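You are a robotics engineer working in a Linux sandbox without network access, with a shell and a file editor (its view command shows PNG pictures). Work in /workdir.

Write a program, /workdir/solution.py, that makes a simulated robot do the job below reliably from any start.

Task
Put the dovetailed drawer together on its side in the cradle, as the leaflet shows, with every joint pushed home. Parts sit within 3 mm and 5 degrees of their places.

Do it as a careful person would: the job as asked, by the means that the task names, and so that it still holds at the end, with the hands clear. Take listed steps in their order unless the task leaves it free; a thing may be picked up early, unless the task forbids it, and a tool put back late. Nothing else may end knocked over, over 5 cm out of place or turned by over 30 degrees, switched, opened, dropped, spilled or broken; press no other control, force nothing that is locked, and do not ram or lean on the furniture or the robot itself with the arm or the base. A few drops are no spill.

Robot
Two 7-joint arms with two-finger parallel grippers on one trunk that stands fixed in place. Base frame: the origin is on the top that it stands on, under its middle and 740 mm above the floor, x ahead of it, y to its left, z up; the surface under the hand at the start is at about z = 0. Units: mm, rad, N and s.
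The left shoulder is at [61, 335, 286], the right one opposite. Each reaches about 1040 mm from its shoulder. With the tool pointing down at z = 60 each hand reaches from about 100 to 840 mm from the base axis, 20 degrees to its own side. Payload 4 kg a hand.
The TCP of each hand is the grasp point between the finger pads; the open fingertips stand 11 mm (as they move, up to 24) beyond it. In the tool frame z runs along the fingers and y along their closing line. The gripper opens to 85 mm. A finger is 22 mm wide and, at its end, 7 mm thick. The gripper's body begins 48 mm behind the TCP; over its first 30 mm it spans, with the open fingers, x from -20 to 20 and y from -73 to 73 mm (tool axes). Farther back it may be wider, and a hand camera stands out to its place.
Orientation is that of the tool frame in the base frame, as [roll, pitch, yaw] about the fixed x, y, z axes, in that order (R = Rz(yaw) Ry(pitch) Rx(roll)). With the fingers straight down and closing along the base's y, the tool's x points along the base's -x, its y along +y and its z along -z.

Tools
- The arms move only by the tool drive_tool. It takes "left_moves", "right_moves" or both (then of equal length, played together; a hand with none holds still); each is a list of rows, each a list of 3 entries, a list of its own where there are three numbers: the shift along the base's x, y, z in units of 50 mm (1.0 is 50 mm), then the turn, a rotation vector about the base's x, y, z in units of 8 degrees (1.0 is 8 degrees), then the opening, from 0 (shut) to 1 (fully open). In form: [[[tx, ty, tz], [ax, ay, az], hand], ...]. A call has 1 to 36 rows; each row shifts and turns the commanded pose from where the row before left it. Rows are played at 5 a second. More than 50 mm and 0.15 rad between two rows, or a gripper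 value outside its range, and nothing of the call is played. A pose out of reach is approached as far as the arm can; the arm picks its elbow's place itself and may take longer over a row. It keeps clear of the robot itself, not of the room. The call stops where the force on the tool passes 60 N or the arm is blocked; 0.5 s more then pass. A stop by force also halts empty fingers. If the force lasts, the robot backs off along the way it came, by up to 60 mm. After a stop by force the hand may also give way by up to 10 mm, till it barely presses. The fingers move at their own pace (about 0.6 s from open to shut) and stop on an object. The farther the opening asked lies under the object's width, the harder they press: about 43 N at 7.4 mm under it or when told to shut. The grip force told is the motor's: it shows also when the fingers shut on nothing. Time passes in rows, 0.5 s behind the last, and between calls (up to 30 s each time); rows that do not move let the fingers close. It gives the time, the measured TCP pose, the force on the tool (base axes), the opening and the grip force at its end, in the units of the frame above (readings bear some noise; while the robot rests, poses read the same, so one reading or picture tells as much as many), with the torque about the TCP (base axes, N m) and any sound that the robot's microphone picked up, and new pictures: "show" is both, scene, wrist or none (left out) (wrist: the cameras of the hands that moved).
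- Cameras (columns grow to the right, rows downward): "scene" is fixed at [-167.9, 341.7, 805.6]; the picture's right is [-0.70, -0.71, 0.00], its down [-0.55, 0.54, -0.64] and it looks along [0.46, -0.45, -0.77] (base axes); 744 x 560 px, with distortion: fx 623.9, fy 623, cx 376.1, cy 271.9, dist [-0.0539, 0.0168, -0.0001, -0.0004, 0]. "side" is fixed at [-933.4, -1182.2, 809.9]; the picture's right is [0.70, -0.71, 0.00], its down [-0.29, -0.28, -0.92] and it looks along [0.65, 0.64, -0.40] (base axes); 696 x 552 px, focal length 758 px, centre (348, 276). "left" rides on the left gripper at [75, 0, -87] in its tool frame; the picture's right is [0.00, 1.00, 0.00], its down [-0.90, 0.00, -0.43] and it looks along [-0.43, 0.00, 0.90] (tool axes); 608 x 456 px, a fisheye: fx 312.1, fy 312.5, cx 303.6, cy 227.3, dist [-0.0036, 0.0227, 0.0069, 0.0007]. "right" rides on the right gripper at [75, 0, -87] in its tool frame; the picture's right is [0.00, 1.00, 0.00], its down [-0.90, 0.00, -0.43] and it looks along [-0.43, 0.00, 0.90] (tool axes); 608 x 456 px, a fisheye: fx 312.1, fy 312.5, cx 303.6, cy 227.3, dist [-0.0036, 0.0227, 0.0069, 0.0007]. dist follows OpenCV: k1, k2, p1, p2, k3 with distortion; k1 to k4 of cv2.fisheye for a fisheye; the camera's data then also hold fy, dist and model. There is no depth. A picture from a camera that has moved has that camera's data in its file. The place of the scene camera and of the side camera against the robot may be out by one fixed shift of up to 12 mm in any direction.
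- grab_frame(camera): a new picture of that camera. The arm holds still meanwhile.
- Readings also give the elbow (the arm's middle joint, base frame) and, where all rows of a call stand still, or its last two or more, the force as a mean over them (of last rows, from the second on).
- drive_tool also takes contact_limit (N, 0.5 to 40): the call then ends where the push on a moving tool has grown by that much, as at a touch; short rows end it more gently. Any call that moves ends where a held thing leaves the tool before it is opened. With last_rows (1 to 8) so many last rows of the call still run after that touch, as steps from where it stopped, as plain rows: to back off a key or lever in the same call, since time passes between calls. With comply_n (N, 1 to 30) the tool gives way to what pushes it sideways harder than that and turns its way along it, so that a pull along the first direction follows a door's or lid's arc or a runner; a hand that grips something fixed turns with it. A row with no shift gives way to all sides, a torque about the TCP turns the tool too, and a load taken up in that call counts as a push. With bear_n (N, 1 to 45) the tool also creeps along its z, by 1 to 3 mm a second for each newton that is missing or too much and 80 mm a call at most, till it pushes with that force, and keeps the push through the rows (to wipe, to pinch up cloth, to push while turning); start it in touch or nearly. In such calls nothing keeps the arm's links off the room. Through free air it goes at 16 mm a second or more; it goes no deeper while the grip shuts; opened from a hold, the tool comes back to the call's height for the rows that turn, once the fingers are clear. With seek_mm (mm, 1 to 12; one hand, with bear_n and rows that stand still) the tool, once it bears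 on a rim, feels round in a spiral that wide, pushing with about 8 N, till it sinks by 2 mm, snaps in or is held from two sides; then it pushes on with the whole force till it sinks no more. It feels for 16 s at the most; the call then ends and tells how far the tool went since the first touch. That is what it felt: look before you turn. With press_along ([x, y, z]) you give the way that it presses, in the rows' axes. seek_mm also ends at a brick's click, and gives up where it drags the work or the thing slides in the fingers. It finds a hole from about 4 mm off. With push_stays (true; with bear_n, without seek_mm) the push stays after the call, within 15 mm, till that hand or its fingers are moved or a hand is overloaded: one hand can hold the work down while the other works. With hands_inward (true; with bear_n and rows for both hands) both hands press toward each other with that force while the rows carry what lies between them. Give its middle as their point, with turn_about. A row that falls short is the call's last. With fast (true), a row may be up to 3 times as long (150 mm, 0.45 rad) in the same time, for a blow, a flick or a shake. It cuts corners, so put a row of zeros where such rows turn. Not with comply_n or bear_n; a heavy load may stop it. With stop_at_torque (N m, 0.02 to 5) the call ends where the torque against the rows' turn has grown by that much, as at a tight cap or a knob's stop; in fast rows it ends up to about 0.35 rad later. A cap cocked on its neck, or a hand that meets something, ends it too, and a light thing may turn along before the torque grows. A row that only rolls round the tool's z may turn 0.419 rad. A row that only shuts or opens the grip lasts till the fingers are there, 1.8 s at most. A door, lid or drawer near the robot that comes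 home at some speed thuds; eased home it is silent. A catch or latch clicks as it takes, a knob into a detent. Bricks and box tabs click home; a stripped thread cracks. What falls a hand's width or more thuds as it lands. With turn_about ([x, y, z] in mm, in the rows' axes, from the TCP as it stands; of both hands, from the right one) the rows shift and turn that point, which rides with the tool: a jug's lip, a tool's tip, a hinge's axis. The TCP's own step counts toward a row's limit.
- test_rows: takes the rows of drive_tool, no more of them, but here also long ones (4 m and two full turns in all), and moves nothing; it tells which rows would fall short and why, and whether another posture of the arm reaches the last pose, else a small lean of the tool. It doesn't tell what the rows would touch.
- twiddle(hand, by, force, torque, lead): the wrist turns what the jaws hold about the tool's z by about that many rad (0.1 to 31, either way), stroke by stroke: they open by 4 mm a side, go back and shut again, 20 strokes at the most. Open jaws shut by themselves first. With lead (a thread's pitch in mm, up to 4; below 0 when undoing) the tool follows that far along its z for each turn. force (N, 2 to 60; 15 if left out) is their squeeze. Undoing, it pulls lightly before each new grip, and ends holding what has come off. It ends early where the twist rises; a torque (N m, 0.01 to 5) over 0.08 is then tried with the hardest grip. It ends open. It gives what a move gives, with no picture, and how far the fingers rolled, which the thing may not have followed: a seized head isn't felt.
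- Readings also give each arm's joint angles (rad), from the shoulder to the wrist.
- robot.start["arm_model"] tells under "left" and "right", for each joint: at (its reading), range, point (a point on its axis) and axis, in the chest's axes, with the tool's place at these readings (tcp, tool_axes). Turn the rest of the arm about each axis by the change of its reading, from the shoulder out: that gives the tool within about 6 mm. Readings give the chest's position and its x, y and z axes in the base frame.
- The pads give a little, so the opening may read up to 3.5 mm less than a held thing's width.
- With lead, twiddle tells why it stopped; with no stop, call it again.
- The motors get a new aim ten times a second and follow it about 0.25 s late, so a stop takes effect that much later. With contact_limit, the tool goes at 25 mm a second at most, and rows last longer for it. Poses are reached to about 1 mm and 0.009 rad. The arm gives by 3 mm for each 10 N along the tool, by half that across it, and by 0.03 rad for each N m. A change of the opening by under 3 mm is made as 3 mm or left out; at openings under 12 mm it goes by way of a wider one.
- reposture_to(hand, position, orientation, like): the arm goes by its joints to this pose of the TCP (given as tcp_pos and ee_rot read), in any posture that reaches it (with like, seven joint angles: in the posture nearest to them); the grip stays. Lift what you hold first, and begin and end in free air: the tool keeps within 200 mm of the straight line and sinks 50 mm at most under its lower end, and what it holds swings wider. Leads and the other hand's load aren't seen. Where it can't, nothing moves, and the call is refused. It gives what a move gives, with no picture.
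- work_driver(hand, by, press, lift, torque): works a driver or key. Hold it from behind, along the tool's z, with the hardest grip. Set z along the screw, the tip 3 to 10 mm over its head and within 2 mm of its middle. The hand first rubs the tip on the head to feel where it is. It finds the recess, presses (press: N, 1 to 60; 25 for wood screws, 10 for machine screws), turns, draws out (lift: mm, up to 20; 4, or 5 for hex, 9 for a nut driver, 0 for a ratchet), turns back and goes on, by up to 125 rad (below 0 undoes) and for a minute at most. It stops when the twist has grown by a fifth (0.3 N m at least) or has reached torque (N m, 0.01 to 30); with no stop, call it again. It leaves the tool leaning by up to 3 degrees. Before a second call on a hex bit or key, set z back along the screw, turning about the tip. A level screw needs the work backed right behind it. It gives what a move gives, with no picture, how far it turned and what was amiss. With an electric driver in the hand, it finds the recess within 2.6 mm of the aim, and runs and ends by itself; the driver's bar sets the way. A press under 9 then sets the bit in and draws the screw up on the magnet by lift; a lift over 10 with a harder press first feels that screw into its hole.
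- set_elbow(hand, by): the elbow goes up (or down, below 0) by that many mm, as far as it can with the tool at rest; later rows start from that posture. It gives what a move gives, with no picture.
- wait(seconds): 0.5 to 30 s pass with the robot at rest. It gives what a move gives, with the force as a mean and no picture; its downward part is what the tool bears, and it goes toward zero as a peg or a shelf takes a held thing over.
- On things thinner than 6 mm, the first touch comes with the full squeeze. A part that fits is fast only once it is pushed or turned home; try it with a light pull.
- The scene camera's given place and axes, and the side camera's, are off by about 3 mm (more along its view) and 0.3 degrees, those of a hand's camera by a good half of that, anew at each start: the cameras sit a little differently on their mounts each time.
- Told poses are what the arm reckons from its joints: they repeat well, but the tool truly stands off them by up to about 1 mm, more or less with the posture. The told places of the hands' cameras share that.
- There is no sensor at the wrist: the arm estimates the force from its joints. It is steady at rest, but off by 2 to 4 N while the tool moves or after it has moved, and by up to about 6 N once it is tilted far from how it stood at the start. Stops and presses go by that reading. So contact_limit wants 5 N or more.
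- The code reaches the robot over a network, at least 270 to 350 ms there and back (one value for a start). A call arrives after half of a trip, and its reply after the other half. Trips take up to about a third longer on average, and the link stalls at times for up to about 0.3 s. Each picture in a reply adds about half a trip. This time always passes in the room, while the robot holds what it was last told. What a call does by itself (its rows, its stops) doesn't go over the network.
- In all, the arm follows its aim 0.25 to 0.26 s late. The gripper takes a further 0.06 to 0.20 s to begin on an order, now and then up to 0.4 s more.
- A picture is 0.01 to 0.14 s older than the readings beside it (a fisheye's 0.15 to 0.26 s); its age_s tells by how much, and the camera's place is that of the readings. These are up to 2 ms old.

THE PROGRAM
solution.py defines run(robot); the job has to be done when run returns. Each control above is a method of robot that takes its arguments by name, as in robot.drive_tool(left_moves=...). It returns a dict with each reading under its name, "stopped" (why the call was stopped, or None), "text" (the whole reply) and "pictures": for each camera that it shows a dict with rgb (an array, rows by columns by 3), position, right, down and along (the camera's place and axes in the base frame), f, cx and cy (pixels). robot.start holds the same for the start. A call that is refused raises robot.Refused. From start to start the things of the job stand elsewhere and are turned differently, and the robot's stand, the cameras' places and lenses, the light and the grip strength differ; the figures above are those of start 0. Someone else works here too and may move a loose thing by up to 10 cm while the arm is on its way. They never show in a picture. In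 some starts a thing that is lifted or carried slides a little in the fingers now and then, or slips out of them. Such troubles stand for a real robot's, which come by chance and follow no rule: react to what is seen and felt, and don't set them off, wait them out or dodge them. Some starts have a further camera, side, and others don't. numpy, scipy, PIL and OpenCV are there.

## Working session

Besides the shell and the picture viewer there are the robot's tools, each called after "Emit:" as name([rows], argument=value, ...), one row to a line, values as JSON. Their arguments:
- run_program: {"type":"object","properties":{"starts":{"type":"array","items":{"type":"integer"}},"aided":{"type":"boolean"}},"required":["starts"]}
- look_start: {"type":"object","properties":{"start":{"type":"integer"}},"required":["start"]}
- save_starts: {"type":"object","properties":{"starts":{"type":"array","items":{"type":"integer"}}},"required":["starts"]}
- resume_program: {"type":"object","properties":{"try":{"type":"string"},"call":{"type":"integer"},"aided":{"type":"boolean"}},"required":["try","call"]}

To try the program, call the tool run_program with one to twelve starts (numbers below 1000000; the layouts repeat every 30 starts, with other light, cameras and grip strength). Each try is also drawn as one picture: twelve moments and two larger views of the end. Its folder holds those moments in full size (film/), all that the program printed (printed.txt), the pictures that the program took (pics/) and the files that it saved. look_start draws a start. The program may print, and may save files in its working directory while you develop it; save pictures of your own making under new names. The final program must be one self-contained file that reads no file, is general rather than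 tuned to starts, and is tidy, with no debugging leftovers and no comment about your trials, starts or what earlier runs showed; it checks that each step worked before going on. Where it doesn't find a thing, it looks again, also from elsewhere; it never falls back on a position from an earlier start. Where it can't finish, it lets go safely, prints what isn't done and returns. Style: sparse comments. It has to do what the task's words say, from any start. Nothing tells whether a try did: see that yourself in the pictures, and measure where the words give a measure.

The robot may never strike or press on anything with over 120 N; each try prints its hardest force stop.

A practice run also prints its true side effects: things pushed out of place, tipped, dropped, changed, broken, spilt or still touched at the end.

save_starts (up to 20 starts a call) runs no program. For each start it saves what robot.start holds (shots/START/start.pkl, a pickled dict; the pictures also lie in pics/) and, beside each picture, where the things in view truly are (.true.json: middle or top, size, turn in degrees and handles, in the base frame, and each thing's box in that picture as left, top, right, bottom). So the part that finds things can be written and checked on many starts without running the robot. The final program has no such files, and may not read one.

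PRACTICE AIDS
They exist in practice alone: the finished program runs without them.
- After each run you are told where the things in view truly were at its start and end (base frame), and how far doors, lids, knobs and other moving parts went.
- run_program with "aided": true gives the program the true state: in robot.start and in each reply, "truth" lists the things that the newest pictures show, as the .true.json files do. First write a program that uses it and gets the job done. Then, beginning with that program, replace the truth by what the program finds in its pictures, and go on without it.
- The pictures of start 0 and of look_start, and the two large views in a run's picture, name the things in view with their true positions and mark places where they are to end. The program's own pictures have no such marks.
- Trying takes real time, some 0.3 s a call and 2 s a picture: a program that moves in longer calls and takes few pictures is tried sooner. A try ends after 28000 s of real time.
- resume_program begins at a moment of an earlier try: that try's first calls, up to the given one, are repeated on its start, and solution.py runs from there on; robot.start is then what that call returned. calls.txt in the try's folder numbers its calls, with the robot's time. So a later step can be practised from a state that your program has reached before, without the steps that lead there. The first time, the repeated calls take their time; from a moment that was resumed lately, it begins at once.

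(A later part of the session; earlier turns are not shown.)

```bash
cd /workdir && cat tools/final.py && sed -n 1,420p solution.py
```

```text
import glob,re,ast,subprocess,sys
src=''.join(open(f).read() for f in sorted(glob.glob('/workdir/src/*.py')))
out=[]
for l in src.split('\n'):
    s=l.strip()
    if s.startswith('note(') or s=='fit.layout = layout': continue
    l=re.sub(r'^(\s*)stop = ',r'\1',l).replace('except self.robot.Refused as why:','except self.robot.Refused:')
    out.append(l)
txt='\n'.join(out)
ast.parse(txt)
path=sys.argv[1] if len(sys.argv)>1 else '/workdir/solution.py'
open(path,'w').write(txt)
print(subprocess.run(['python','-m','pyflakes',path],capture_output=True,text=True))
print(len(out),'lines; longest',max(map(len,out)))
"""Assembles the dovetailed drawer on its side in the cradle (mm, rad, N)."""
import contextlib
import functools
import heapq
import itertools

import cv2
import numpy as np
from scipy import ndimage
from scipy.spatial import ConvexHull, cKDTree
from scipy.spatial.transform import Rotation

X, Y, Z = np.eye(3)
DEG = np.pi / 180


# ---------------------------------------------------------------- poses

def unit(v):
    return v / (np.linalg.norm(v, axis=-1, keepdims=True) + 1e-12)


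def turn(v):
    return cv2.Rodrigues(np.asarray(v, float))[0]


def turn_of(R):
    return Rotation.from_matrix(R).as_rotvec()


def pose(p=(0, 0, 0), R=np.eye(3)):
    T = np.eye(4)
    T[:3, :3], T[:3, 3] = R, p
    return T


def inv(T):
    return pose(-T[:3, :3].T @ T[:3, 3], T[:3, :3].T)


def apply(T, P):
    return np.asarray(P, float) @ T[:3, :3].T + T[:3, 3]


def twist(x):
    return pose(x[:3], turn(x[3:6]))


def twist_of(T):
    return np.r_[T[:3, 3], turn_of(T[:3, :3])]


def shifted(T, d):
    return pose(d) @ T


def angle_between(A, B):
    return np.linalg.norm(turn_of(A[:3, :3] @ B[:3, :3].T))


def close(A, B, distance, angle):
    return np.linalg.norm((A - B)[:3, 3]) < distance and angle_between(A, B) < angle


def heading(v):
    return np.arctan2(v[1], v[0])


# ---------------------------------------------------------------- solids

def box(x, y, z):
    return np.array(list(itertools.product(x, y, z)), float)


def prism(outline, z):
    return np.array([(x, y, h) for x, y in outline for h in z], float)


class Solid:
    """A union of convex pieces, each given by its corners."""

    def __init__(self, pieces):
        self.pieces = [np.asarray(p, float) for p in pieces]
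        self.hulls = [ConvexHull(p) for p in self.pieces]
        faces = [np.unique(np.round(h.equations, 5), axis=0) for h in self.hulls]
        most = max(map(len, faces))
        self.faces = np.array([np.resize(f, (most, 4)) for f in faces], np.float32)
        self.corners = np.vstack(self.pieces)

    def gaps(self, P):
        """Distance (at least) from each point to the solid; negative inside."""
        P = np.asarray(P, np.float32)
        out = np.full(len(P), np.inf, np.float32)
        for f in self.faces:
            np.minimum(out, (f[:, :3] @ P.T + f[:, 3:]).max(0), out=out)
        return out

    def entry(self, eye, P):
        """Fraction of the way from the eye to each point at which the solid is met."""
        way = (np.asarray(P) - eye).astype(np.float32).T
        first = np.full(len(P), np.inf, np.float32)
        for f in self.faces:
            rate = f[:, :3] @ way
            rate[np.abs(rate) < 1e-6] = 1e-6
            t = -(f[:, :3] @ eye.astype(np.float32) + f[:, 3])[:, None] / rate
            enter = np.where(rate < 0, t, 0).max(0)
            leave = np.where(rate > 0, t, np.inf).min(0)
            np.minimum(first, np.where(enter < leave, enter, np.inf), out=first)
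        return first


class Shape(Solid):
    """A solid with sample points along its true edges and on its skin."""

    def __init__(self, pieces, step=2.0, round_pieces=()):
        super().__init__(list(pieces) + list(round_pieces))
        points, along, line = [], [], []
        for corners, hull in zip(pieces, self.hulls):
            for i, others in enumerate(hull.neighbors):
                for j in others[others > i]:
                    if hull.equations[i, :3] @ hull.equations[j, :3] > 0.999:
                        continue
                    a, b = corners[np.intersect1d(hull.simplices[i], hull.simplices[j])]
                    length = np.linalg.norm(b - a)
                    if length < 2.4:
                        continue
                    n = max(1, int((length - 1) / (step if length > 20 else 0.75 * step)))
                    s = (0.5 + (length - 1) * (np.arange(n) + 0.5) / n) / length
                    points.append(a + s[:, None] * (b - a))
                    along.append(np.tile(unit(b - a), (n, 1)))
                    line.append(np.full(n, len(line)))
        P, T, line = np.vstack(points), np.vstack(along), np.concatenate(line)
        u = unit(np.cross(T, [0.31, 0.57, 0.76]))
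        angles = np.arange(24) * np.pi / 12
        ring = np.cos(angles)[:, None, None] * u + np.sin(angles)[:, None, None] * np.cross(T, u)
        outside = self.gaps((P + 0.1 * ring).reshape(-1, 3)).reshape(24, -1) > 1e-4
        keep = (outside.sum(0) > 2) & (np.abs(outside.sum(0) - 12) > 1)
        for i, j in sorted(cKDTree(np.hstack([P, 9 * np.abs(T)])).query_pairs(0.3 * step)):
            if keep[i] and np.linalg.norm(np.cross(P[j] - P[i], T[i])) < 0.05:
                keep[j] = False
        self.points, self.along, self.line = P[keep], T[keep], line[keep]
        self.outward = unit((ring * outside[..., None]).sum(0))[keep]


# ---------------------------------------------------------------- the parts
# Every part's frame is at its middle, with the axes that it has in the finished
# drawer: x toward the bottom panel, y toward the front, z up.

HALF_WIDTH, HALF_LENGTH, BOARD = 28.0, 95.0, 12.0
SHOULDER = HALF_LENGTH - BOARD
INNER_HEIGHT = 96.0
PIN_LENGTH = 11.5
GROOVE, GROOVE_DEPTH = (16.7, 21.3), 4.3
HOUSING, HOUSING_WIDTH = 27.7, 8.6
PLAY, TAPER = 0.3, 2.0
SLOT_FLOOR = 8.0
FRONT_PINS = [(-28, -21.9), (-12.0, -5.2), (5.2, 12.0), (21.9, 28)]
BACK_PINS = [(-28, -20.5), (-4.5, 4.5), (20.5, 28)]


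def side_pieces():
    low, floor, top = -BOARD / 2, BOARD / 2 - GROOVE_DEPTH, BOARD / 2
    end = SHOULDER - PLAY
    pieces = [box((-HALF_WIDTH, HALF_WIDTH), (-end, end), (low, floor)),
              box((GROOVE[1], HALF_WIDTH), (-end, end), (floor, top))]
    near, far = HOUSING - HOUSING_WIDTH / 2, HOUSING + HOUSING_WIDTH / 2
    for y in ((-end, -far), (-near, near), (far, end)):
        pieces.append(box((-HALF_WIDTH, GROOVE[0]), y, (floor, top)))
    for sign, pins in ((1, FRONT_PINS), (-1, BACK_PINS)):
        pieces.append(box(GROOVE, (sign * (end - 0.8), sign * end), (floor, top)))
        for (_, a), (b, _) in zip(pins, pins[1:]):
            a, b = a + PLAY, b - PLAY
            pieces.append(prism([(a, sign * end), (b, sign * end), (b + TAPER, sign * HALF_LENGTH),
                                 (a - TAPER, sign * HALF_LENGTH)], (low, top)))
    return pieces


def end_pieces(pins, sign):
    """The front (sign 1) or the back (sign -1)."""
    outer, inner = sign * BOARD / 2, -sign * BOARD / 2
    floor, h = inner + sign * GROOVE_DEPTH, INNER_HEIGHT / 2
    pieces = [box((-HALF_WIDTH, GROOVE[0]), (inner, outer), (-h, h)),
              box(GROOVE, (floor, outer), (-h, h)),
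              box((GROOVE[1], HALF_WIDTH), (inner, outer), (-h, h))]
    for a, b in pins:
        narrow = (a + TAPER * (a > -HALF_WIDTH), b - TAPER * (b < HALF_WIDTH))
        outline = [(a, inner), (b, inner), (narrow[1], outer), (narrow[0], outer)]
        pieces += [prism(outline, (up * h, up * (h + PIN_LENGTH - 0.15))) for up in (1, -1)]
    return pieces


def knob_pieces():
    def rings(*profile):
        return np.array([(r * np.cos(a), y, r * np.sin(a)) for y, r in profile for a in np.arange(8) * np.pi / 4])
    return [rings((6, 3.5), (15, 3.5)), rings((14, 4), (18, 9.5), (22, 9.5), (25, 4))]


def cradle_pieces():
    z = -15.0
    return [box((-47, 47), (-124, 124), (z, z + 9)),
            box((-40.5, -28.4), (-95.4, 95.4), (z + 9, z + 17)), box((28.4, 40.5), (-95.4, 95.4), (z + 9, z + 17)),
            box((-40.5, 40.5), (-107.5, -95.4), (z + 9, z + 17)), box((-40.5, 40.5), (95.4, 107.5), (z + 9, z + 17))]


def block_pieces(width, *cuts):
    cuts, across = [-x for x in cuts[::-1]] + list(cuts), (-width / 2, width / 2)
    return [box(cuts[::len(cuts) - 1], across, (-15, -7))] + [box(x, across, (-7, 15)) for x in zip(cuts[::2], cuts[1::2])]


SIDE = Shape(side_pieces())
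UPPER = Shape([p * (1, 1, -1) for p in side_pieces()])
CRADLE = Shape(side_pieces() + cradle_pieces())
FRONT = Shape(end_pieces(FRONT_PINS, 1), round_pieces=knob_pieces())
BACK = Shape(end_pieces(BACK_PINS, -1))
DIVIDER = Shape([box((-22, 22), (-4, 4), (-51.7, 51.7))])
PANEL = Shape([np.vstack([box((-2, 2), (-86.5, 86.5), (-44, 44)), box((-2, 2), (-78.5, 78.5), (-52, 52))])])
BLOCK = Shape(block_pieces(75, 19.5, 30.5, 67.5, 82.5, 100), step=3)
PANEL_BLOCK = Shape(block_pieces(120, 3.3, 27.5), step=3)
REST = Shape([box((-58, 58), (-7, 7), (-7, 0))] + [box(x, (-34, 34), (-7, 7)) for x in ((-72, -58), (58, 72))], step=3)


# ---------------------------------------------------------------- the hand, in its tool frame

def finger_advance(width):
    """How much farther out the fingers stand at this opening than when wide open."""
    return np.sqrt(57.0 ** 2 - (width / 2 - 7.2) ** 2) - 44.7


def pad_pieces(width):
    outline = [(x * a, z + finger_advance(width)) for x, z in ((11, -27), (11, 7), (7, 11)) for a in (1, -1)]
    return [np.array([(x, side * (width / 2 + y), z) for x, z in outline for y in across])
            for side in (1, -1) for across in [(0.0, 6.5)]]


def hand_pieces(width):
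    w, a = width / 2, finger_advance(width)
    pieces = pad_pieces(width)
    for side in (1, -1):
        link = [(14, w - 1, a - 27), (14, w + 14, a - 26), (14, w + 31, a - 33), (14, max(w + 33, 66), -62),
                (20, w - 4, a - 46), (20, 4, -80), (20, 60, -100), (20, w + 12, a - 44)]
        pieces += [box((-8, 8), (side * (w + 5), side * (w + 12)), (a - 27, a)),
                   np.array([(s * x, side * y, z) for x, y, z in link for s in (1, -1)])]
    ring = [(np.cos(t), np.sin(t)) for t in np.arange(12) * np.pi / 6]
    pieces.append(np.vstack([box((-16, 16), (-19, 19), (-49, -50)), box((-30, 30), (-30, 30), (-66, -67)),
                             prism(np.multiply(ring, 39), (-100, -140))]))
    return pieces


WRIST_PIECES = [prism([(47 * np.cos(t), 47 * np.sin(t)) for t in np.arange(12) * np.pi / 6], (-140, -330)),
                box((30, 97), (-20, 20), (-127, -76)), box((30, 88), (-47, 47), (-180, -138)),
                box((-62, -30), (-15, 15), (-118, -73))]


# ---------------------------------------------------------------- pictures

class View:
    """A picture from a hand's fisheye camera; points are given in the camera's frame."""

    def __init__(self, picture):
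        self.rgb = np.asarray(picture["rgb"])[..., :3].astype(np.float32)
        u, _, v = np.linalg.svd(np.array([picture["right"], picture["down"], picture["along"]], float).T)
        self.told = pose(picture["position"], u @ v)
        self.focal = np.array([picture["f"], picture["fy"]])
        self.centre = np.array([picture["cx"], picture["cy"]])
        self.dist = np.asarray(picture["dist"], float)
        self.size = np.array(self.rgb.shape[1::-1])
        self.shares, self.slack = None, 0.8

    def stretch(self, angle):
        a2, k = angle * angle, self.dist
        return 1 + a2 * (k[0] + a2 * (k[1] + a2 * (k[2] + a2 * k[3])))

    def project(self, P):
        r = np.hypot(P[..., 0], P[..., 1]) + 1e-9
        angle = np.minimum(np.arctan2(r, P[..., 2]), 1.5)
        return P[..., :2] * (angle * self.stretch(angle) / r)[..., None] * self.focal + self.centre

    def rays(self, uv):
        flat = (uv - self.centre) / self.focal
        angle = r = np.linalg.norm(flat, axis=-1, keepdims=True) + 1e-9
        for _ in range(6):
            angle = r / self.stretch(angle)
        return np.concatenate([flat / r * np.sin(angle), np.cos(angle)], -1)

    def shows(self, uv, margin=4):
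        inside = ((uv > margin) & (uv < self.size - 1 - margin)).all(-1)
        return inside & (np.linalg.norm((uv - self.centre) / self.focal, axis=-1) < 1.12)


def sample(image, uv):
    flat = uv.reshape(-1, 2).astype(np.float32)
    padded = np.zeros((-(-len(flat) // 512) * 512 or 512, 2), np.float32)
    padded[:len(flat)] = flat
    out = cv2.remap(image, padded.reshape(-1, 512, 2), None, cv2.INTER_LINEAR, borderMode=cv2.BORDER_REPLICATE)
    return out.reshape(len(padded), -1)[:len(flat)].reshape(uv.shape[:-1] + image.shape[2:])


def visible_edges(view, shape, T, blockers=()):
    """Edge samples of a shape that the camera sees; T and the blockers' poses are in its frame."""
    P = shape.points + 0.12 * shape.outward
    keep = np.flatnonzero(view.shows(view.project(apply(T, P))))
    keep = keep[shape.entry(inv(T)[:3, 3], P[keep]) > 1]
    for solid, S in blockers:
        to_solid = inv(S)
        keep = keep[solid.entry(to_solid[:3, 3], apply(to_solid @ T, P[keep] + 0.5 * shape.outward[keep])) > 1]
    uv = view.project(apply(T, shape.points[keep]))
    step = view.project(apply(T, shape.points[keep] + 0.5 * shape.along[keep])) - uv
    long_enough = np.linalg.norm(step, axis=1) * np.linalg.norm(apply(T, shape.points[keep]), axis=1) > 25
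    normal = unit(step)[:, ::-1] * (1, -1)
    return keep[long_enough], uv[long_enough], normal[long_enough]


def crowded(uv, normal, gap=2.2):
    """Which samples have another edge running too close beside them to be told apart."""
    out = np.zeros(len(uv), bool)
    i, j = cKDTree(uv).query_pairs(4.0, output_type="ndarray").T
    across = np.abs(((uv[j] - uv[i]) * normal[i]).sum(1))
    close = (np.abs((normal[i] * normal[j]).sum(1)) > 0.9) & (across > 0.35) & (across < gap)
    out[i[close]] = out[j[close]] = True
    return out


def find_edges(view, uv, normal, reach):
    """Offset along each normal to the likeliest colour step, and how clear that step is."""
    s = np.arange(-np.ceil(2 * reach) - 2, np.ceil(2 * reach) + 2.1, 0.5)
    tangent = normal[:, ::-1] * (1, -1)
    lines = uv[:, None] + s[None, :, None] * normal[:, None]
    colour = sum(sample(view.rgb, lines + t * tangent[:, None]) for t in (-1.2, 0, 1.2)) / 3
    slope = np.linalg.norm(ndimage.gaussian_filter1d(colour, 1.3, axis=1, order=1), axis=2) * 2
    contrast = slope / (colour.mean(2) + 45)
    peak = np.zeros(slope.shape, bool)
    peak[:, 2:-2] = ((slope[:, 1:-1] >= slope[:, :-2]) & (slope[:, 1:-1] > slope[:, 2:]))[:, 1:-1]
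    clear = np.clip((contrast - 0.025) / 0.09, 0, 1)
    best = np.clip((peak * clear * (1 + np.minimum(contrast, 0.5)) * np.exp(-0.5 * (s / reach) ** 2)).argmax(1), 1, len(s) - 2)
    n = np.arange(len(uv))
    a, b, c = slope[n, best - 1], slope[n, best], slope[n, best + 1]
    offset = s[best] + 0.25 * np.clip((a - c) / np.minimum(a - 2 * b + c, -1e-6), -1, 1)
    return offset, (peak * clear)[n, best]


class Fit:
    """Moves parameters until the edges of shapes lie on the edges in the pictures.

    layout(x) lists (view, shape, pose in the camera's frame, blockers); spread is each
    parameter's prior deviation about zero.
    """

    def __init__(self, layout, spread, reaches=(5, 3.5, 2.5, 1.8, 1.2, 1.0, 1.0), start=None):
        spread = np.asarray(spread, float)
        x = np.zeros(len(spread)) if start is None else np.array(start, float)
        delta = np.minimum(spread * 1e-2, 1e-3)
        for reach in reaches:
            self.matches = []
            for view, shape, T, blockers in layout(x):
                index, uv, normal = visible_edges(view, shape, T, blockers)
                offset, clear = find_edges(view, uv, normal, reach)
                weight = clear * np.where(crowded(uv, normal), 0.15, 1)
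                # errors along one edge go together, so long edges count less for each sample
                weight /= np.sqrt(1 + np.bincount(shape.line[index], minlength=1)[shape.line[index]] / 6)
                self.matches.append((index, uv + offset[:, None] * normal, normal, weight, clear))
            weight = np.concatenate([m[3] for m in self.matches])
            r = self.residuals(layout(x))
            J = np.array([(self.residuals(layout(x + d)) - r) / d.sum() for d in np.diag(delta)]).T
            noise, step = max(0.45, 0.45 * reach), np.zeros(len(x))
            for _ in range(4):
                w = weight / noise ** 2 / (1 + ((r + J @ step) / (1.3 * noise)) ** 2) ** 2
                H = (J.T * w) @ J + np.diag(spread ** -2.0)
                step = -np.linalg.solve(H, (J.T * w) @ r + x / spread ** 2)
            x = x + step
        self.x, self.covariance = x, np.linalg.inv(H)
        self.errors = self.residuals(layout(x))
        hit = np.concatenate([np.minimum(1, 2 * m[4]) for m in self.matches]) * np.exp(-0.5 * (self.errors / 0.9) ** 2)
        self.hits = np.split(hit, np.cumsum([len(m[0]) for m in self.matches])[:-1])
        self.count = len(hit)
        self.quality = hit.sum() / (len(hit) + 10)
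        self.evidence = (hit - 0.4).sum()

    def residuals(self, placed):
        return np.concatenate([((view.project(apply(T, shape.points[index])) - target) * normal).sum(1)
                               for (view, shape, T, _), (index, target, normal, *_) in zip(placed, self.matches)])


# ---------------------------------------------------------------- the arms

DOWN = np.diag([-1.0, 1.0, -1.0])
MOUNT = pose([75.1, 0, -87.6], turn([-0.349, -0.349, 1.5427]))
OUT_OF_REACH = "out of reach"


def spin_of(R):
    """The part of a rotation that is about the vertical."""
    x, y, z, w = Rotation.from_matrix(R).as_quat()
    return (2 * np.arctan2(z, w) + np.pi) % (2 * np.pi) - np.pi


def ball_joint(R):
    """Both sets of turns about z, y and z that make up a rotation."""
    a, b = heading(R[:, 2]), np.arccos(np.clip(R[2, 2], -1, 1))
    c = heading((turn(-b * Y) @ turn(-a * Z) @ R)[:, 0])
    return np.array([(a, b, c), (a - np.pi * np.sign(a), -b, c - np.pi * np.sign(c))])


class Arm:
    """The arm as two ball joints and an elbow, near enough to choose postures and foresee joint moves."""

    def __init__(self, model, chest):
        points = np.array(model["point"]) + chest
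        links = np.diff([points[0], *points[1::2], np.add(model["tcp"], chest)], axis=0)
        self.shoulder, self.ranges = np.r_[points[0, :2], points[1, 2]], np.array(model["range"])
        self.lengths, self.signs, self.flange = np.linalg.norm(links[1:], axis=1), np.ones(7), np.eye(3)
        self.signs[::2] = np.sign((links * model["axis"][::2]).sum(1))
        self.flange = self.tool_at(model["at"])[:3, :3].T @ np.transpose(model["tool_axes"])
        self.barred = []

    def tool_at(self, q):
        q = self.signs * q
        upper = turn(q[0] * Z) @ turn(q[1] * Y) @ turn(q[2] * Z)
        fore = upper @ turn(q[3] * Y)
        hand = fore @ turn(q[4] * Z) @ turn(q[5] * Y) @ turn(q[6] * Z)
        return pose(self.shoulder + self.lengths @ [R[:, 2] for R in (upper, fore, hand)], hand @ self.flange)
```

```bash
cd /workdir && sed -n 420,900p solution.py
```

```text
        return pose(self.shoulder + self.lengths @ [R[:, 2] for R in (upper, fore, hand)], hand @ self.flange)

    def joints_for(self, tool, swivel):
        a, b, c = self.lengths
        way = apply(tool, -c * Z) - self.shoulder
        d = np.linalg.norm(way)
        if not abs(a - b) < d < a + b:
            return None
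        hinge = turn(swivel * way / d) @ unit(np.cross(Z, way))
        u = turn(-np.arccos((a * a + d * d - b * b) / (2 * a * d)) * hinge) @ way / d
        upper, bend = np.array([np.cross(hinge, u), hinge, u]).T, np.arccos((d * d - a * a - b * b) / (2 * a * b))
        shoulder = min(ball_joint(upper), key=lambda q: abs(q[2]))
        wrist = min(ball_joint((upper @ turn(bend * Y)).T @ tool[:3, :3] @ self.flange.T), key=lambda q: abs(q[0]))
        return self.signs * np.r_[shoulder, bend, wrist]

    def posture(self, tools):
        """The strain and the first joint angles of the best way to pass through these poses, elbow up."""
        best = np.inf, None
        # the wrist keeps in front of the mast and away from the other arm
        ahead, aside = np.min([apply(tool, -self.lengths[2] * Z)[:2] * np.sign(self.shoulder[:2]) for tool in tools], axis=0)
        cramp = max(0, 100 - ahead) / 50 + max(0, -100 - aside) / 60
        if cramp > 2 or any(close(tool, T, 50, 0.3) for tool in tools for T in self.barred):
            return best
        for swivel in (0, 0.25, -0.25, 0.5, -0.5):
            qs = [self.joints_for(tool, swivel) for tool in tools]
            if any(q is None for q in qs):
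                break
            room = np.minimum(qs - self.ranges[:, 0], self.ranges[:, 1] - qs).min(0) / (1, 1, 1, 0.25, 1, 0.4, 1)
            strain = cramp + 2 * abs(swivel) + 0.15 / max(room.min(), 1e-3)
            if room.min() > 0.2 and np.ptp(qs, axis=0).max() < 2 and strain < best[0]:
                best = strain, qs[0]
            if room.min() > 0.6:
                break
        return best


class Setback(Exception):
    """A step didn't work; lost is the part whose place is no longer known."""

    def __init__(self, why, lost=None):
        super().__init__(why)
        self.lost = lost


class Hand:
    def __init__(self, robot, name):
        self.robot, self.name = robot, name
        self.arm = Arm(robot.start["arm_model"][name], np.array(robot.start["chest position"]))
        self.mount = MOUNT
        self.load = self.grasp = self.gripped = self.hold = None
        self.read(robot.start)
        self.aim, self.opening = self.tool, min(1.0, self.width / 85)

    def read(self, reply):
        def of(key):
            return np.array(reply[f"{self.name}_{key}"], float)
        self.tool = pose(of("tcp_pos"), Rotation.from_euler("xyz", of("ee_rot")).as_matrix())
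        self.force, self.joints = of("force"), of("joint angles")
        self.width, self.squeeze = float(of("grip_width")), float(of("finger_force"))
        self.reply = reply

    def calibrate(self, view):
        """Finds how the camera sits on the hand from its sight of the open fingers."""
        pads = Shape(pad_pieces(self.width), step=1.5)
        links = Solid(hand_pieces(self.width)[2:6:2])

        def layout(x):
            T = inv(MOUNT @ twist(x))
            return [(view, pads, T, [(links, T)])]
        fit = max((Fit(layout, [1.5, 1.5, 3] + [0.002] * 3, (6, 4, 3, 2, 1.5, 1, 1), np.r_[start, 0, 0, 0])
                   for start in box((-1.5, 1.5), (-1.5, 1.5), (-4, 0, 4))), key=lambda f: f.evidence)
        if fit.quality > 0.35:
            self.mount = MOUNT @ twist(fit.x)

    @staticmethod
    def path(start, goal, pace=45.0):
        shift, spin = (goal - start)[:3, 3], turn_of(goal[:3, :3] @ start[:3, :3].T)
        n = int(max(np.linalg.norm(shift) / pace, np.linalg.norm(spin) / 0.14)) + 1
        return [pose(start[:3, 3] + s * shift, turn(s * spin) @ start[:3, :3]) for s in np.arange(1, n + 1) / n]

    def rows(self, poses):
        # the robot keeps its aim to 0.1 mm, so only whole steps of that size are sent
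        return [[((b[:3, 3].round(1) - a[:3, 3].round(1)) / 50).tolist(),
                 (turn_of(b[:3, :3] @ a[:3, :3].T) / (8 * DEG)).tolist(), float(self.opening)]
                for a, b in zip([self.aim] + poses, poses)]

    def check_load(self):
        if self.load and self.width < self.grasp.least:
            part, self.load = self.load, None
            part.pose = self.tool @ self.hold
            raise Setback(f"the {part.name} slipped out of the fingers", part)

    def play(self, poses, show=None, **options):
        """Drives through the poses; returns why the arm stopped early, or None."""
        while poses:
            now, poses = poses[:36], poses[36:]
            if show and not poses:
                options["show"] = show
            line = [self.aim] + now
            self.read(self.robot.drive_tool(**{self.name + "_moves": self.rows(now)}, **options))
            stopped = self.reply["stopped"] or (OUT_OF_REACH if OUT_OF_REACH in self.reply["text"] else None)
            if not stopped:
                self.aim = now[-1]
            elif "row's line" in (stopped or ""):
                self.aim = min((T for leg in zip(line, line[1:]) for T in self.path(*leg, 0.3)),
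                               key=lambda T: np.linalg.norm((T - self.tool)[:3, 3]))
            else:
                self.aim = self.tool
            self.check_load()
            if stopped:
                return stopped
        return None

    def move(self, goal, pace=45.0, rest=1, **options):
        return self.play(self.path(self.aim, goal, pace) + [goal] * rest, **options)

    def swing(self, goal, joints):
        """Goes to the goal by the joints, in short stages if the robot finds no way there at once."""
        if self.reposture(goal, joints):
            return True
        for q in np.linspace(self.joints, joints, int(np.abs(joints - self.joints).max() / 0.7) + 3)[1:-1]:
            self.reposture(self.arm.tool_at(q), q)
        return self.reposture(goal, joints)

    def reposture(self, goal, joints):
        try:
            self.read(self.robot.reposture_to(hand=self.name, position=goal[:3, 3].round(1).tolist(), like=joints.tolist(),
                                              orientation=Rotation.from_matrix(goal[:3, :3]).as_euler("xyz").tolist()))
        except self.robot.Refused:
            return False
        self.aim = self.tool if self.reply["stopped"] else goal
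        self.check_load()
        if self.reply["stopped"]:
            raise Setback(f"the {self.name} hand was stopped on its way: {self.reply['stopped']}")
        return True

    def land(self, goal, probes, slack, rng):
        """Comes down on the goal anew until the probes (tool frame) miss their marks by less than the slack."""
        for again in range(30):
            away = pose(goal[:3, 3] + rng.uniform((-8, -2, 5), (-4, 2, 7)), turn(rng.uniform(-0.016, 0.016, 3)) @ goal[:3, :3])
            if self.play([away, shifted(goal, 3 * Z), goal, goal], contact_limit=10):
                break
            off = twist_of(inv(self.aim) @ self.tool)
            self.aim = self.aim @ twist(off * (0.8 if np.linalg.norm(off * (1, 1, 1, 100, 100, 100)) > 1.5 else 0.15))
            miss = np.abs(apply(self.tool, probes) - apply(goal, probes))
            if (miss[:, :2] < np.multiply(slack, 1 + again / 15)).all():
                break

    def grip(self, width):
        self.opening = min(1.0, width / 85)
        return self.play([self.aim] * 4)

    def view(self):
        """A picture from where the hand rests, with the camera's place and the hand as it stands in the way."""
        pictures = self.reply.get("pictures") or {}
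        if self.name not in pictures:
            pictures = self.robot.grab_frame(camera=self.name)["pictures"]
        view = View(pictures[self.name])
        view.tool, view.mount, view.gripped = self.tool, self.mount, self.gripped
        view.from_base = inv(self.tool @ self.mount)
        view.hand = (Solid(hand_pieces(self.width)), inv(self.mount))
        return view


# ---------------------------------------------------------------- finding things

# Colours against the grey top, as rows of log brightness, log red/green and log green/blue.
COLOURS = {
    "grey": [(-3.0, 0.02, 0.0), (-0.3, 0.0, -0.01), (0.15, -0.01, -0.02)],
    "white": [(0.3, -0.04, -0.07), (0.6, -0.05, -0.1)],
    "maple": [(-1.1, 0.21, 0.35), (-0.4, 0.15, 0.3), (0.0, 0.1, 0.23), (0.3, 0.03, 0.12), (0.5, 0.0, 0.04)],
    "beech": [(-1.7, 0.36, 0.5), (-0.8, 0.3, 0.42), (-0.3, 0.23, 0.3), (0.0, 0.17, 0.21), (0.25, 0.12, 0.14)],
    "walnut": [(-2.2, 0.45, 0.36), (-1.1, 0.31, 0.22), (-0.6, 0.22, 0.13), (-0.25, 0.15, 0.04)],
    "cherry": [(-1.7, 0.59, 0.44), (-1.0, 0.55, 0.41), (-0.4, 0.41, 0.28), (0.15, 0.24, 0.15)],
}
WOOD = ("maple", "beech", "walnut", "cherry")
KNOB = (0, 20, 0), np.array([5, 3.1, 5]), ("maple", "beech")
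SURE, GOOD, FAIR, POOR = 0.76, 0.62, 0.48, 0.28
REACH = np.array([(40, -640), (560, 440)], float)
HALF_TURNS = [pose(R=np.diag(d)) for d in ((1, 1, 1), (1, -1, -1), (-1, 1, -1), (-1, -1, 1))]
COMPASS = np.arange(24) * 15 * DEG
ATTITUDES = np.array([np.eye(3), turn(90 * DEG * X), turn(90 * DEG * Y)])


def outline_mask(view, solid, T):
    """Half-size mask of where a solid at T (camera frame) stands in the picture."""
    mask = np.zeros(view.size[::-1] // 2, np.uint8)
    for corners, hull in zip(solid.pieces, solid.hulls):
        P = apply(T, np.vstack([corners, corners[hull.simplices].mean(1)]))
        if P[:, 2].min() > 5:
            cv2.fillConvexPoly(mask, cv2.convexHull(np.round(view.project(P) / 2).astype(np.int32)), 1)
    return cv2.dilate(mask, np.ones((3, 3), np.uint8)) > 0


def colour_shares(view):
    """Half-size maps of how likely each pixel is of each colour; all zero where the hand hides the view."""
    if view.shares is None:
        rgb = cv2.resize(view.rgb, None, fx=0.5, fy=0.5, interpolation=cv2.INTER_AREA)
        logs = np.log(rgb + 3)
        colour = np.dstack([logs[..., 1], logs[..., 0] - logs[..., 1], logs[..., 1] - logs[..., 2]])
        uv = np.dstack(np.meshgrid(*[2 * np.arange(n) + 0.5 for n in view.size // 2]))
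        seen = view.shows(uv, 0) & ~outline_mask(view, *view.hand)
        camera = inv(view.from_base)
        rays = view.rays(uv) @ camera[:3, :3].T
        ground = camera[:2, 3] - rays[..., :2] * camera[2, 3] / np.minimum(rays[..., 2:], -0.01)
        on_top = seen & ((ground > REACH[0]) & (ground < REACH[1] - 100)).all(-1)
        pixels = colour[on_top if on_top.sum() > 3000 else seen]
        top = np.array([5.0, 0.04, 0.1])
        for width in (0.14, 0.1, 0.06, 0.06):
            apart = np.linalg.norm((pixels - top) * (0.15, 1, 0.7), axis=1)
            top = np.median(pixels[apart <= max(width, np.quantile(apart, 0.05))], axis=0)
        light, red, yellow = np.moveaxis(colour - top, 2, 0)
        likely = {}
        for name, rows in COLOURS.items():
            at, reds, yellows = np.array(rows).T
            wide = (1 if name in WOOD else 0.7) * (1 + 0.5 * np.maximum(0, -light))
            far = (((red - np.interp(light, at, reds)) / 0.035) ** 2 + ((yellow - np.interp(light, at, yellows)) / 0.055) ** 2) \
                / wide ** 2 + ((light - np.clip(light, at[0], at[-1])) / 0.15) ** 2
            likely[name] = (1 + far / 8) ** -5
        total = sum(likely.values()) + 1e-9
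        # burnt-out pixels have lost most of their hue: they are pale wood or paper
        burnt = np.clip((rgb[..., 1] - 238) / 10, 0, 1)
        pale = np.interp(rgb[..., 1] - rgb[..., 2], (0, 25), (0.55, 1))
        view.shares = {name: (seen * ((1 - burnt) * p / total + burnt * {"maple": pale, "white": 1 - pale}.get(name, 0))).astype(np.float32)
                       for name, p in likely.items()}
    return view.shares


def skin(centre, half, step):
    """Points on a box's faces, with normals as long as the area that each stands for."""
    points, normals = [], []
    counts = np.ceil(2 * np.asarray(half) / step).astype(int)
    for axis, sign in itertools.product(range(3), (1, -1)):
        lines = [h * ((2 * np.arange(n) + 1) / n - 1) for h, n in zip(half, counts)]
        lines[axis] = [sign * half[axis]]
        P = box(*lines)
        points.append(P + centre)
        normals.append(np.tile(sign * np.eye(3)[axis] * 4 * np.prod(half) / half[axis] / len(P), (len(P), 1)))
    return np.vstack(points), np.vstack(normals)


class Thing:
    """paint lists boxes (centre, half sizes, colours) that make up its coarse look; alike are
    the half turns that leave it unchanged, unlike those that only its details tell apart."""

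    def __init__(self, name, shape, paint, alike=(0,), unlike=(0,), home=None, entry=0):
        self.name, self.shape, self.paint, self.home, self.entry = name, shape, paint, home, entry
        self.alike, self.unlike = [HALF_TURNS[i] for i in alike], [HALF_TURNS[i] for i in unlike]
        self.half = np.array(paint[0][1], float)
        self.bounds = np.vstack([box(*np.c_[np.subtract(c, h), np.add(c, h)]) for c, h, _ in paint])
        self.body = Solid(np.split(self.bounds, len(paint)))
        self.core = skin(paint[0][0], np.maximum(0.1, self.half - 4), 8)[0]
        self.colours = {c for _, _, colours in paint for c in colours}
        self.loose, self.pose, self.fitted, self.askew = home is not None, None, False, False


class Search:
    """Looks for the poses at which a thing's coarse look covers the most pixels of its colour."""

    def __init__(self, thing, views, known):
        self.thing, self.views, self.rng = thing, views, np.random.default_rng(0)
        self.maps = []
        for view in views:
            shares = colour_shares(view)
            claims = [(other.colours, outline_mask(view, other.body, view.from_base @ other.pose)) for other in known]
            covered = sum((mask for _, mask in claims), np.zeros(shares["grey"].shape)) > 0
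            maps = []
            for _, _, colours in thing.paint:
                worth = 0
                for colour, share in shares.items():
                    claimed = sum((mask for own, mask in claims if colour in own), np.zeros(share.shape)) > 0
                    gain = np.where(claimed, 0.15, 1) * colours[colour] if colour in colours else \
                        np.where(covered, 0.1, 1) * (-1 if colour == "grey" else -0.3)
                    worth = worth + gain * share
                maps.append(np.pad(worth.astype(np.float32), 1))
            self.maps.append(maps)

    def worth(self, k, patch, P):
        uv = np.clip((self.views[k].project(P) + 0.5) / 2 + 1, 0, self.views[k].size // 2 + 1).astype(int)
        return self.maps[k][patch][uv[..., 1], uv[..., 0]]

    def score(self, p, R, step):
        total = np.zeros(len(p))
        for patch, (centre, half, _) in enumerate(self.thing.paint):
            points, normals = (a.astype(np.float32) for a in skin(centre, half, step))
            for k, view in enumerate(self.views):
                at = apply(view.from_base, p).astype(np.float32)
                near = np.flatnonzero(view.shows(view.project(at), -80))
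                turned = (view.from_base[:3, :3] @ R[near]).astype(np.float32).transpose(0, 2, 1)
                P = points @ turned + at[near, None]
                area = np.maximum(0, -((normals @ turned) * P).sum(2)) / (P * P).sum(2) ** 1.5
                total[near] += (area * self.worth(k, patch, P)).sum(1) * view.focal.prod()
        return total

    def settle(self, p, R, rise):
        low = (R[:, 2] @ self.thing.bounds.T).min(1)
        p[:, :2] = np.clip(p[:, :2], *REACH)
        p[:, 2] = np.clip(p[:, 2], -low, rise - low)
        return p, R

    def scatter(self, count, attitudes, rise):
        R = attitudes[self.rng.integers(len(attitudes), size=12 * count)]
        p, R = self.settle(np.c_[self.rng.uniform(*REACH, (len(R), 2)), np.zeros(len(R))], R, 0)
        p[:, 2] += np.maximum(0, self.rng.uniform(-rise, rise, len(p))) * (rise > 40)
        worths = np.array([self.worth(k, 0, apply(view.from_base, p)) for k, view in enumerate(self.views)])
        chance = np.maximum(0, worths.sum(0) / ((worths != 0).sum(0) + 0.5)) ** 2 + 1e-4
        pick = self.rng.choice(len(p), count, p=chance / chance.sum())
        return p[pick], Rotation.from_rotvec(np.outer(self.rng.uniform(0, 2 * np.pi, count), Z)).as_matrix() @ R[pick]

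    def distinct(self, p, R, scores, count):
        ends = np.hstack([p, (np.abs(R) * self.thing.half).reshape(-1, 9)])
        chosen, left = [], np.argsort(-scores)
        while len(left) and len(chosen) < count:
            chosen.append(left[0])
            left = left[np.linalg.norm(ends[left] - ends[left[0]], axis=1) > 22]
        return p[chosen], R[chosen], scores[chosen]

    def best(self, attitudes, lean, rise, count=3, brood=14):
        size = self.thing.half.max()
        p, R = self.scatter(4000, attitudes, rise)
        scores = self.score(p, R, size / 2)
        for keep, spread, step in ((30, 12, size / 3), (12, 6, size / 5), (6, 3, size / 9), (count + 1, 1.5, size / 12)):
            p, R, _ = self.distinct(p, R, scores, keep)
            scores = self.score(p, R, step)
            for _ in range(8):
                shape = (len(p) * brood, 6)
                noise = self.rng.normal(size=shape) * self.rng.choice([0, 0, 0.5, 1.2, 3], shape) * spread
                Q = R.repeat(brood, 0)
                turns = Rotation.from_rotvec(noise[:, 3:] * (lean, lean, 1) / (size + 20)).as_matrix()
                q, Q = self.settle(p.repeat(brood, 0) + (Q @ noise[:, :3, None])[..., 0], turns @ Q, rise)
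                tried = self.score(q, Q, step).reshape(-1, brood)
                better = np.flatnonzero(tried.max(1) > scores)
                pick = brood * better + tried.argmax(1)[better]
                p[better], R[better], scores[better] = q[pick], Q[pick], tried.max(1)[better]
        p, R, scores = self.distinct(p, R, scores, count)
        return [pose(a, b) for a, b, s in zip(p, R, scores) if s > max(0, 0.3 * scores[0])]


def supported(thing, T, known, shift, tilt):
    """The pose and its spread, given that a board on its edge has that edge level, on the top or in a slot."""
    if not thing.loose:
        return T, [shift, shift, 1, 0.003, 0.003, tilt]
    spread = [shift] * 3 + [tilt] * 3
    thin, *others = np.argsort(thing.half)
    edge, post = sorted(others, key=lambda axis: abs(T[2, axis]))
    if abs(T[2, edge]) < 0.07 and abs(T[2, post]) > 0.9:
        normal = np.cross(T[:3, edge], T[:3, post])
        T, spread[3 + thin] = pose(T[:3, 3], turn(-np.arctan(T[2, edge] / T[2, post]) * normal) @ T[:3, :3]), 0.003
        slotted = thing.shape is PANEL or any(k.shape is BLOCK and (np.abs(apply(inv(k.pose), T[:3, 3])) < k.half)[:2].all()
                                              for k in known)
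        gap = apply(T, thing.shape.corners)[:, 2].min() - SLOT_FLOOR * slotted
        if abs(gap) < 6:
            T, spread[post] = shifted(T, -gap * Z), 0.3
    return T, spread


def fit_pose(thing, T, views, known, spread, pivot=np.eye(4), start=np.zeros(6)):
    """Fits a thing's edges near the pose T; the fit also gets the pose, and how much of it has the thing's colour."""
    def placed(x):
        return T @ pivot @ twist(x) @ inv(pivot)

    def layout(x):
        at, slack = placed(x), np.r_[0, 0, x[6:]].reshape(-1, 2)
        return [(view, thing.shape, pose([*off, 0]) @ view.from_base @ at, hidden)
                for view, hidden, off in zip(views, blockers, slack)]

    blockers = [[view.hand] + [(k.body, view.from_base @ k.pose) for k in known] for view in views]
    slack = np.repeat([view.slack for view in views[1:]], 2)
    fit = Fit(layout, np.r_[spread, slack], (5, 3.5, 2.5, 1.8, 1.2, 1.0), np.r_[start, 0 * slack])
    fit.pose = placed(fit.x)
    sights = [(view, S, hidden) for view, _, S, hidden in layout(fit.x)]
    right, seen = colour_match(*thing.paint[0][:2], thing.colours, sights)
    fit.colour = right / (seen + 1)
    if thing.shape is FRONT:
        right, seen = colour_match(*KNOB, [(view, S, hidden + [(thing.body, S)]) for view, S, hidden in sights])
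        fit.evidence += 0.25 * (2 * right - seen)
    points = apply(fit.pose, thing.core)
    buried = np.min([points[:, 2]] + [k.shape.gaps(apply(inv(k.pose), points)) for k in known], axis=0) < -1.5
    fit.merit = fit.quality * min(1, fit.colour / (0.7 if thing.loose else 0.5)) * max(0, 1 - 1.5 * buried.mean())
    return fit


def refine(thing, T, views, known, shift=5.0, tilt=0.1):
    T, spread = supported(thing, T, known, shift, tilt)
    return fit_pose(thing, T, views, known, spread)


def colour_match(centre, half, colours, sights):
    """How much of a box's skin is seen in its colours, and how much is seen at all."""
    points, normals = skin(centre, half, 6)
    right = seen = 0
    for view, T, blockers in sights:
        P = apply(T, points)
        facing = -(normals @ T[:3, :3].T * unit(P)).sum(1)
        keep = (facing > 0) & view.shows(view.project(P))
        for solid, S in blockers:
            keep &= solid.entry(inv(S)[:3, 3], apply(inv(S), P)) > 1
        u, v = (view.project(P[keep]) / 2).astype(int).T
        shares = colour_shares(view)
        right += sum(shares[colour][v, u] for colour in colours) @ facing[keep]
        seen += sum(share[v, u] for share in shares.values()) @ facing[keep]
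    return right, seen


def best_views(T, views, count):
    def cost(view):
        P = apply(view.from_base, T[:3, 3])
        solid, S = view.hand
        hidden = not view.shows(view.project(P), 15) or solid.entry(inv(S)[:3, 3], apply(inv(S), P[None]))[0] < 1
        return np.linalg.norm(P) + 1000 * hidden
    return sorted(views, key=cost)[:count]


def rests(thing, T):
    """Whether a thing stays at this pose on the bare top."""
    corners = apply(T, thing.shape.corners)
    feet = corners[corners[:, 2] < 4, :2] - T[:2, 3]
    return (feet @ [np.cos(COMPASS), np.sin(COMPASS)]).max(0, initial=-9).min() > -2


def polish(thing, fit, views, known, hops, flips=True):
    """Tries the other ways round in all views, and starts the fit again from poses nearby while it is poor."""
    rng, near = np.random.default_rng(0), best_views(fit.pose, views, 4)
    for hop in range(hops + 1):
        if flips and thing.unlike[1:] and (hop in (0, hops) or fit.merit > SURE):
            ways = [refine(thing, fit.pose @ flip, views, known) for flip in thing.unlike]
            best = max(ways, key=lambda f: f.evidence + 12 * (f.pose[2, 2] > 0.9) + 60 * rests(thing, f.pose))
            fit = fit if best is ways[0] else refine(thing, best.pose, near, known)
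        if fit.merit > SURE or hop == hops:
            return fit
        nudge = rng.normal(size=6) * rng.choice([0, 1], 6) * (7, 7, 7, 0.08, 0.08, 0.08)
        other = refine(thing, fit.pose @ twist(nudge * (1 if thing.loose else np.array([1, 1, 0, 0, 0, 1]))), near, known)
        if other.merit > fit.merit + 0.05 * (fit.merit > FAIR):
            fit = other


def locate(thing, views, known, guess=None):
    """The best fit of a thing: under the pose that it fell from, else as it usually stands, else lying in any way."""
    search, best = Search(thing, views, known), None
    stances = [(ATTITUDES[:1], 0, 10), (ATTITUDES, 0, 10), (ATTITUDES, 1, 32), (ATTITUDES, 1, 70), (ATTITUDES, 1, 150)]
    rounds = (search.best(*stance) for stance in (stances if thing.loose else [(ATTITUDES[:1], 0, 0)] * 3))
    if guess is not None:
        rounds = itertools.chain([[shifted(guess, -drop * Z) for drop in range(0, 40, 5)]], rounds)
    for poses in rounds:
        fits = [refine(thing, T, best_views(T, views, 4), known) for T in poses]
        for fit in sorted(fits, key=lambda f: -f.merit)[:2]:
            if fit.merit > 0.15:
                fit = polish(thing, fit, views, known, 8)
                best = fit if best is None or fit.merit > best.merit else best
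                if best.merit > GOOD:
                    return best
    return best


def make_things():
    """Everything to be found, large things first; homes are in the lower side's frame."""
    board = (HALF_WIDTH, BOARD / 2, INNER_HEIGHT / 2 + 8)
    middle, end, every, o = BOARD / 2 + INNER_HEIGHT / 2, HALF_LENGTH - BOARD / 2 + 0.5, (0, 1, 2, 3), (0, 0, 0)
    maple, beech, pale = {"maple": 1, "beech": 0.2}, {"beech": 1}, {"maple": 1, "beech": 1}
    plate = [((0, y, -10), (47, 8, 4), {"walnut": 3, "cherry": 2}) for y in (-116, 116)]
    things = [
        Thing("cradle", CRADLE, [((0, 0, -5), (44, 108, 7), pale), ((0, 0, 4), (27, 85, 2), maple)] + plate, unlike=(0, 3)),
        Thing("slotted block", BLOCK, [(o, (100, 37.5, 15), beech)]),
        Thing("bottom", PANEL, [(o, (2, 85, 51), pale)], alike=every, home=pose([19, 0, middle - 0.3]), entry=112),
        Thing("panel block", PANEL_BLOCK, [(o, (27.5, 60, 15), beech)]),
        *[Thing(name + " divider", DIVIDER, [(o, (22, 4, 52), {"cherry": 1})], alike=every,
                home=pose([-6, y, middle - 0.6]), entry=GROOVE_DEPTH) for name, y in (("first", HOUSING), ("second", -HOUSING))],
        Thing("upper side", UPPER, [(o, (HALF_WIDTH, HALF_LENGTH - 2, BOARD / 2), maple)], unlike=every,
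              home=pose([0, 0, 2 * middle]), entry=PIN_LENGTH),
        Thing("back", BACK, [(o, board, maple)], unlike=every, home=pose([0, -end, middle]), entry=PIN_LENGTH),
        Thing("front", FRONT, [(o, board, {"walnut": 1})], unlike=every, home=pose([0, end, middle]), entry=PIN_LENGTH),
        Thing("board rest", REST, [((0, 0, -3.5), (58, 7, 3.5), beech)] + [((x, 0, 0), (7, 34, 7), beech) for x in (-65, 65)])]
    return {thing.name: thing for thing in things}


# ---------------------------------------------------------------- choosing grasps

def column(x, y, radius, top):
    return prism([(x + radius * np.cos(t), y + radius * np.sin(t)) for t in np.arange(10) * np.pi / 5], (0, top))
```

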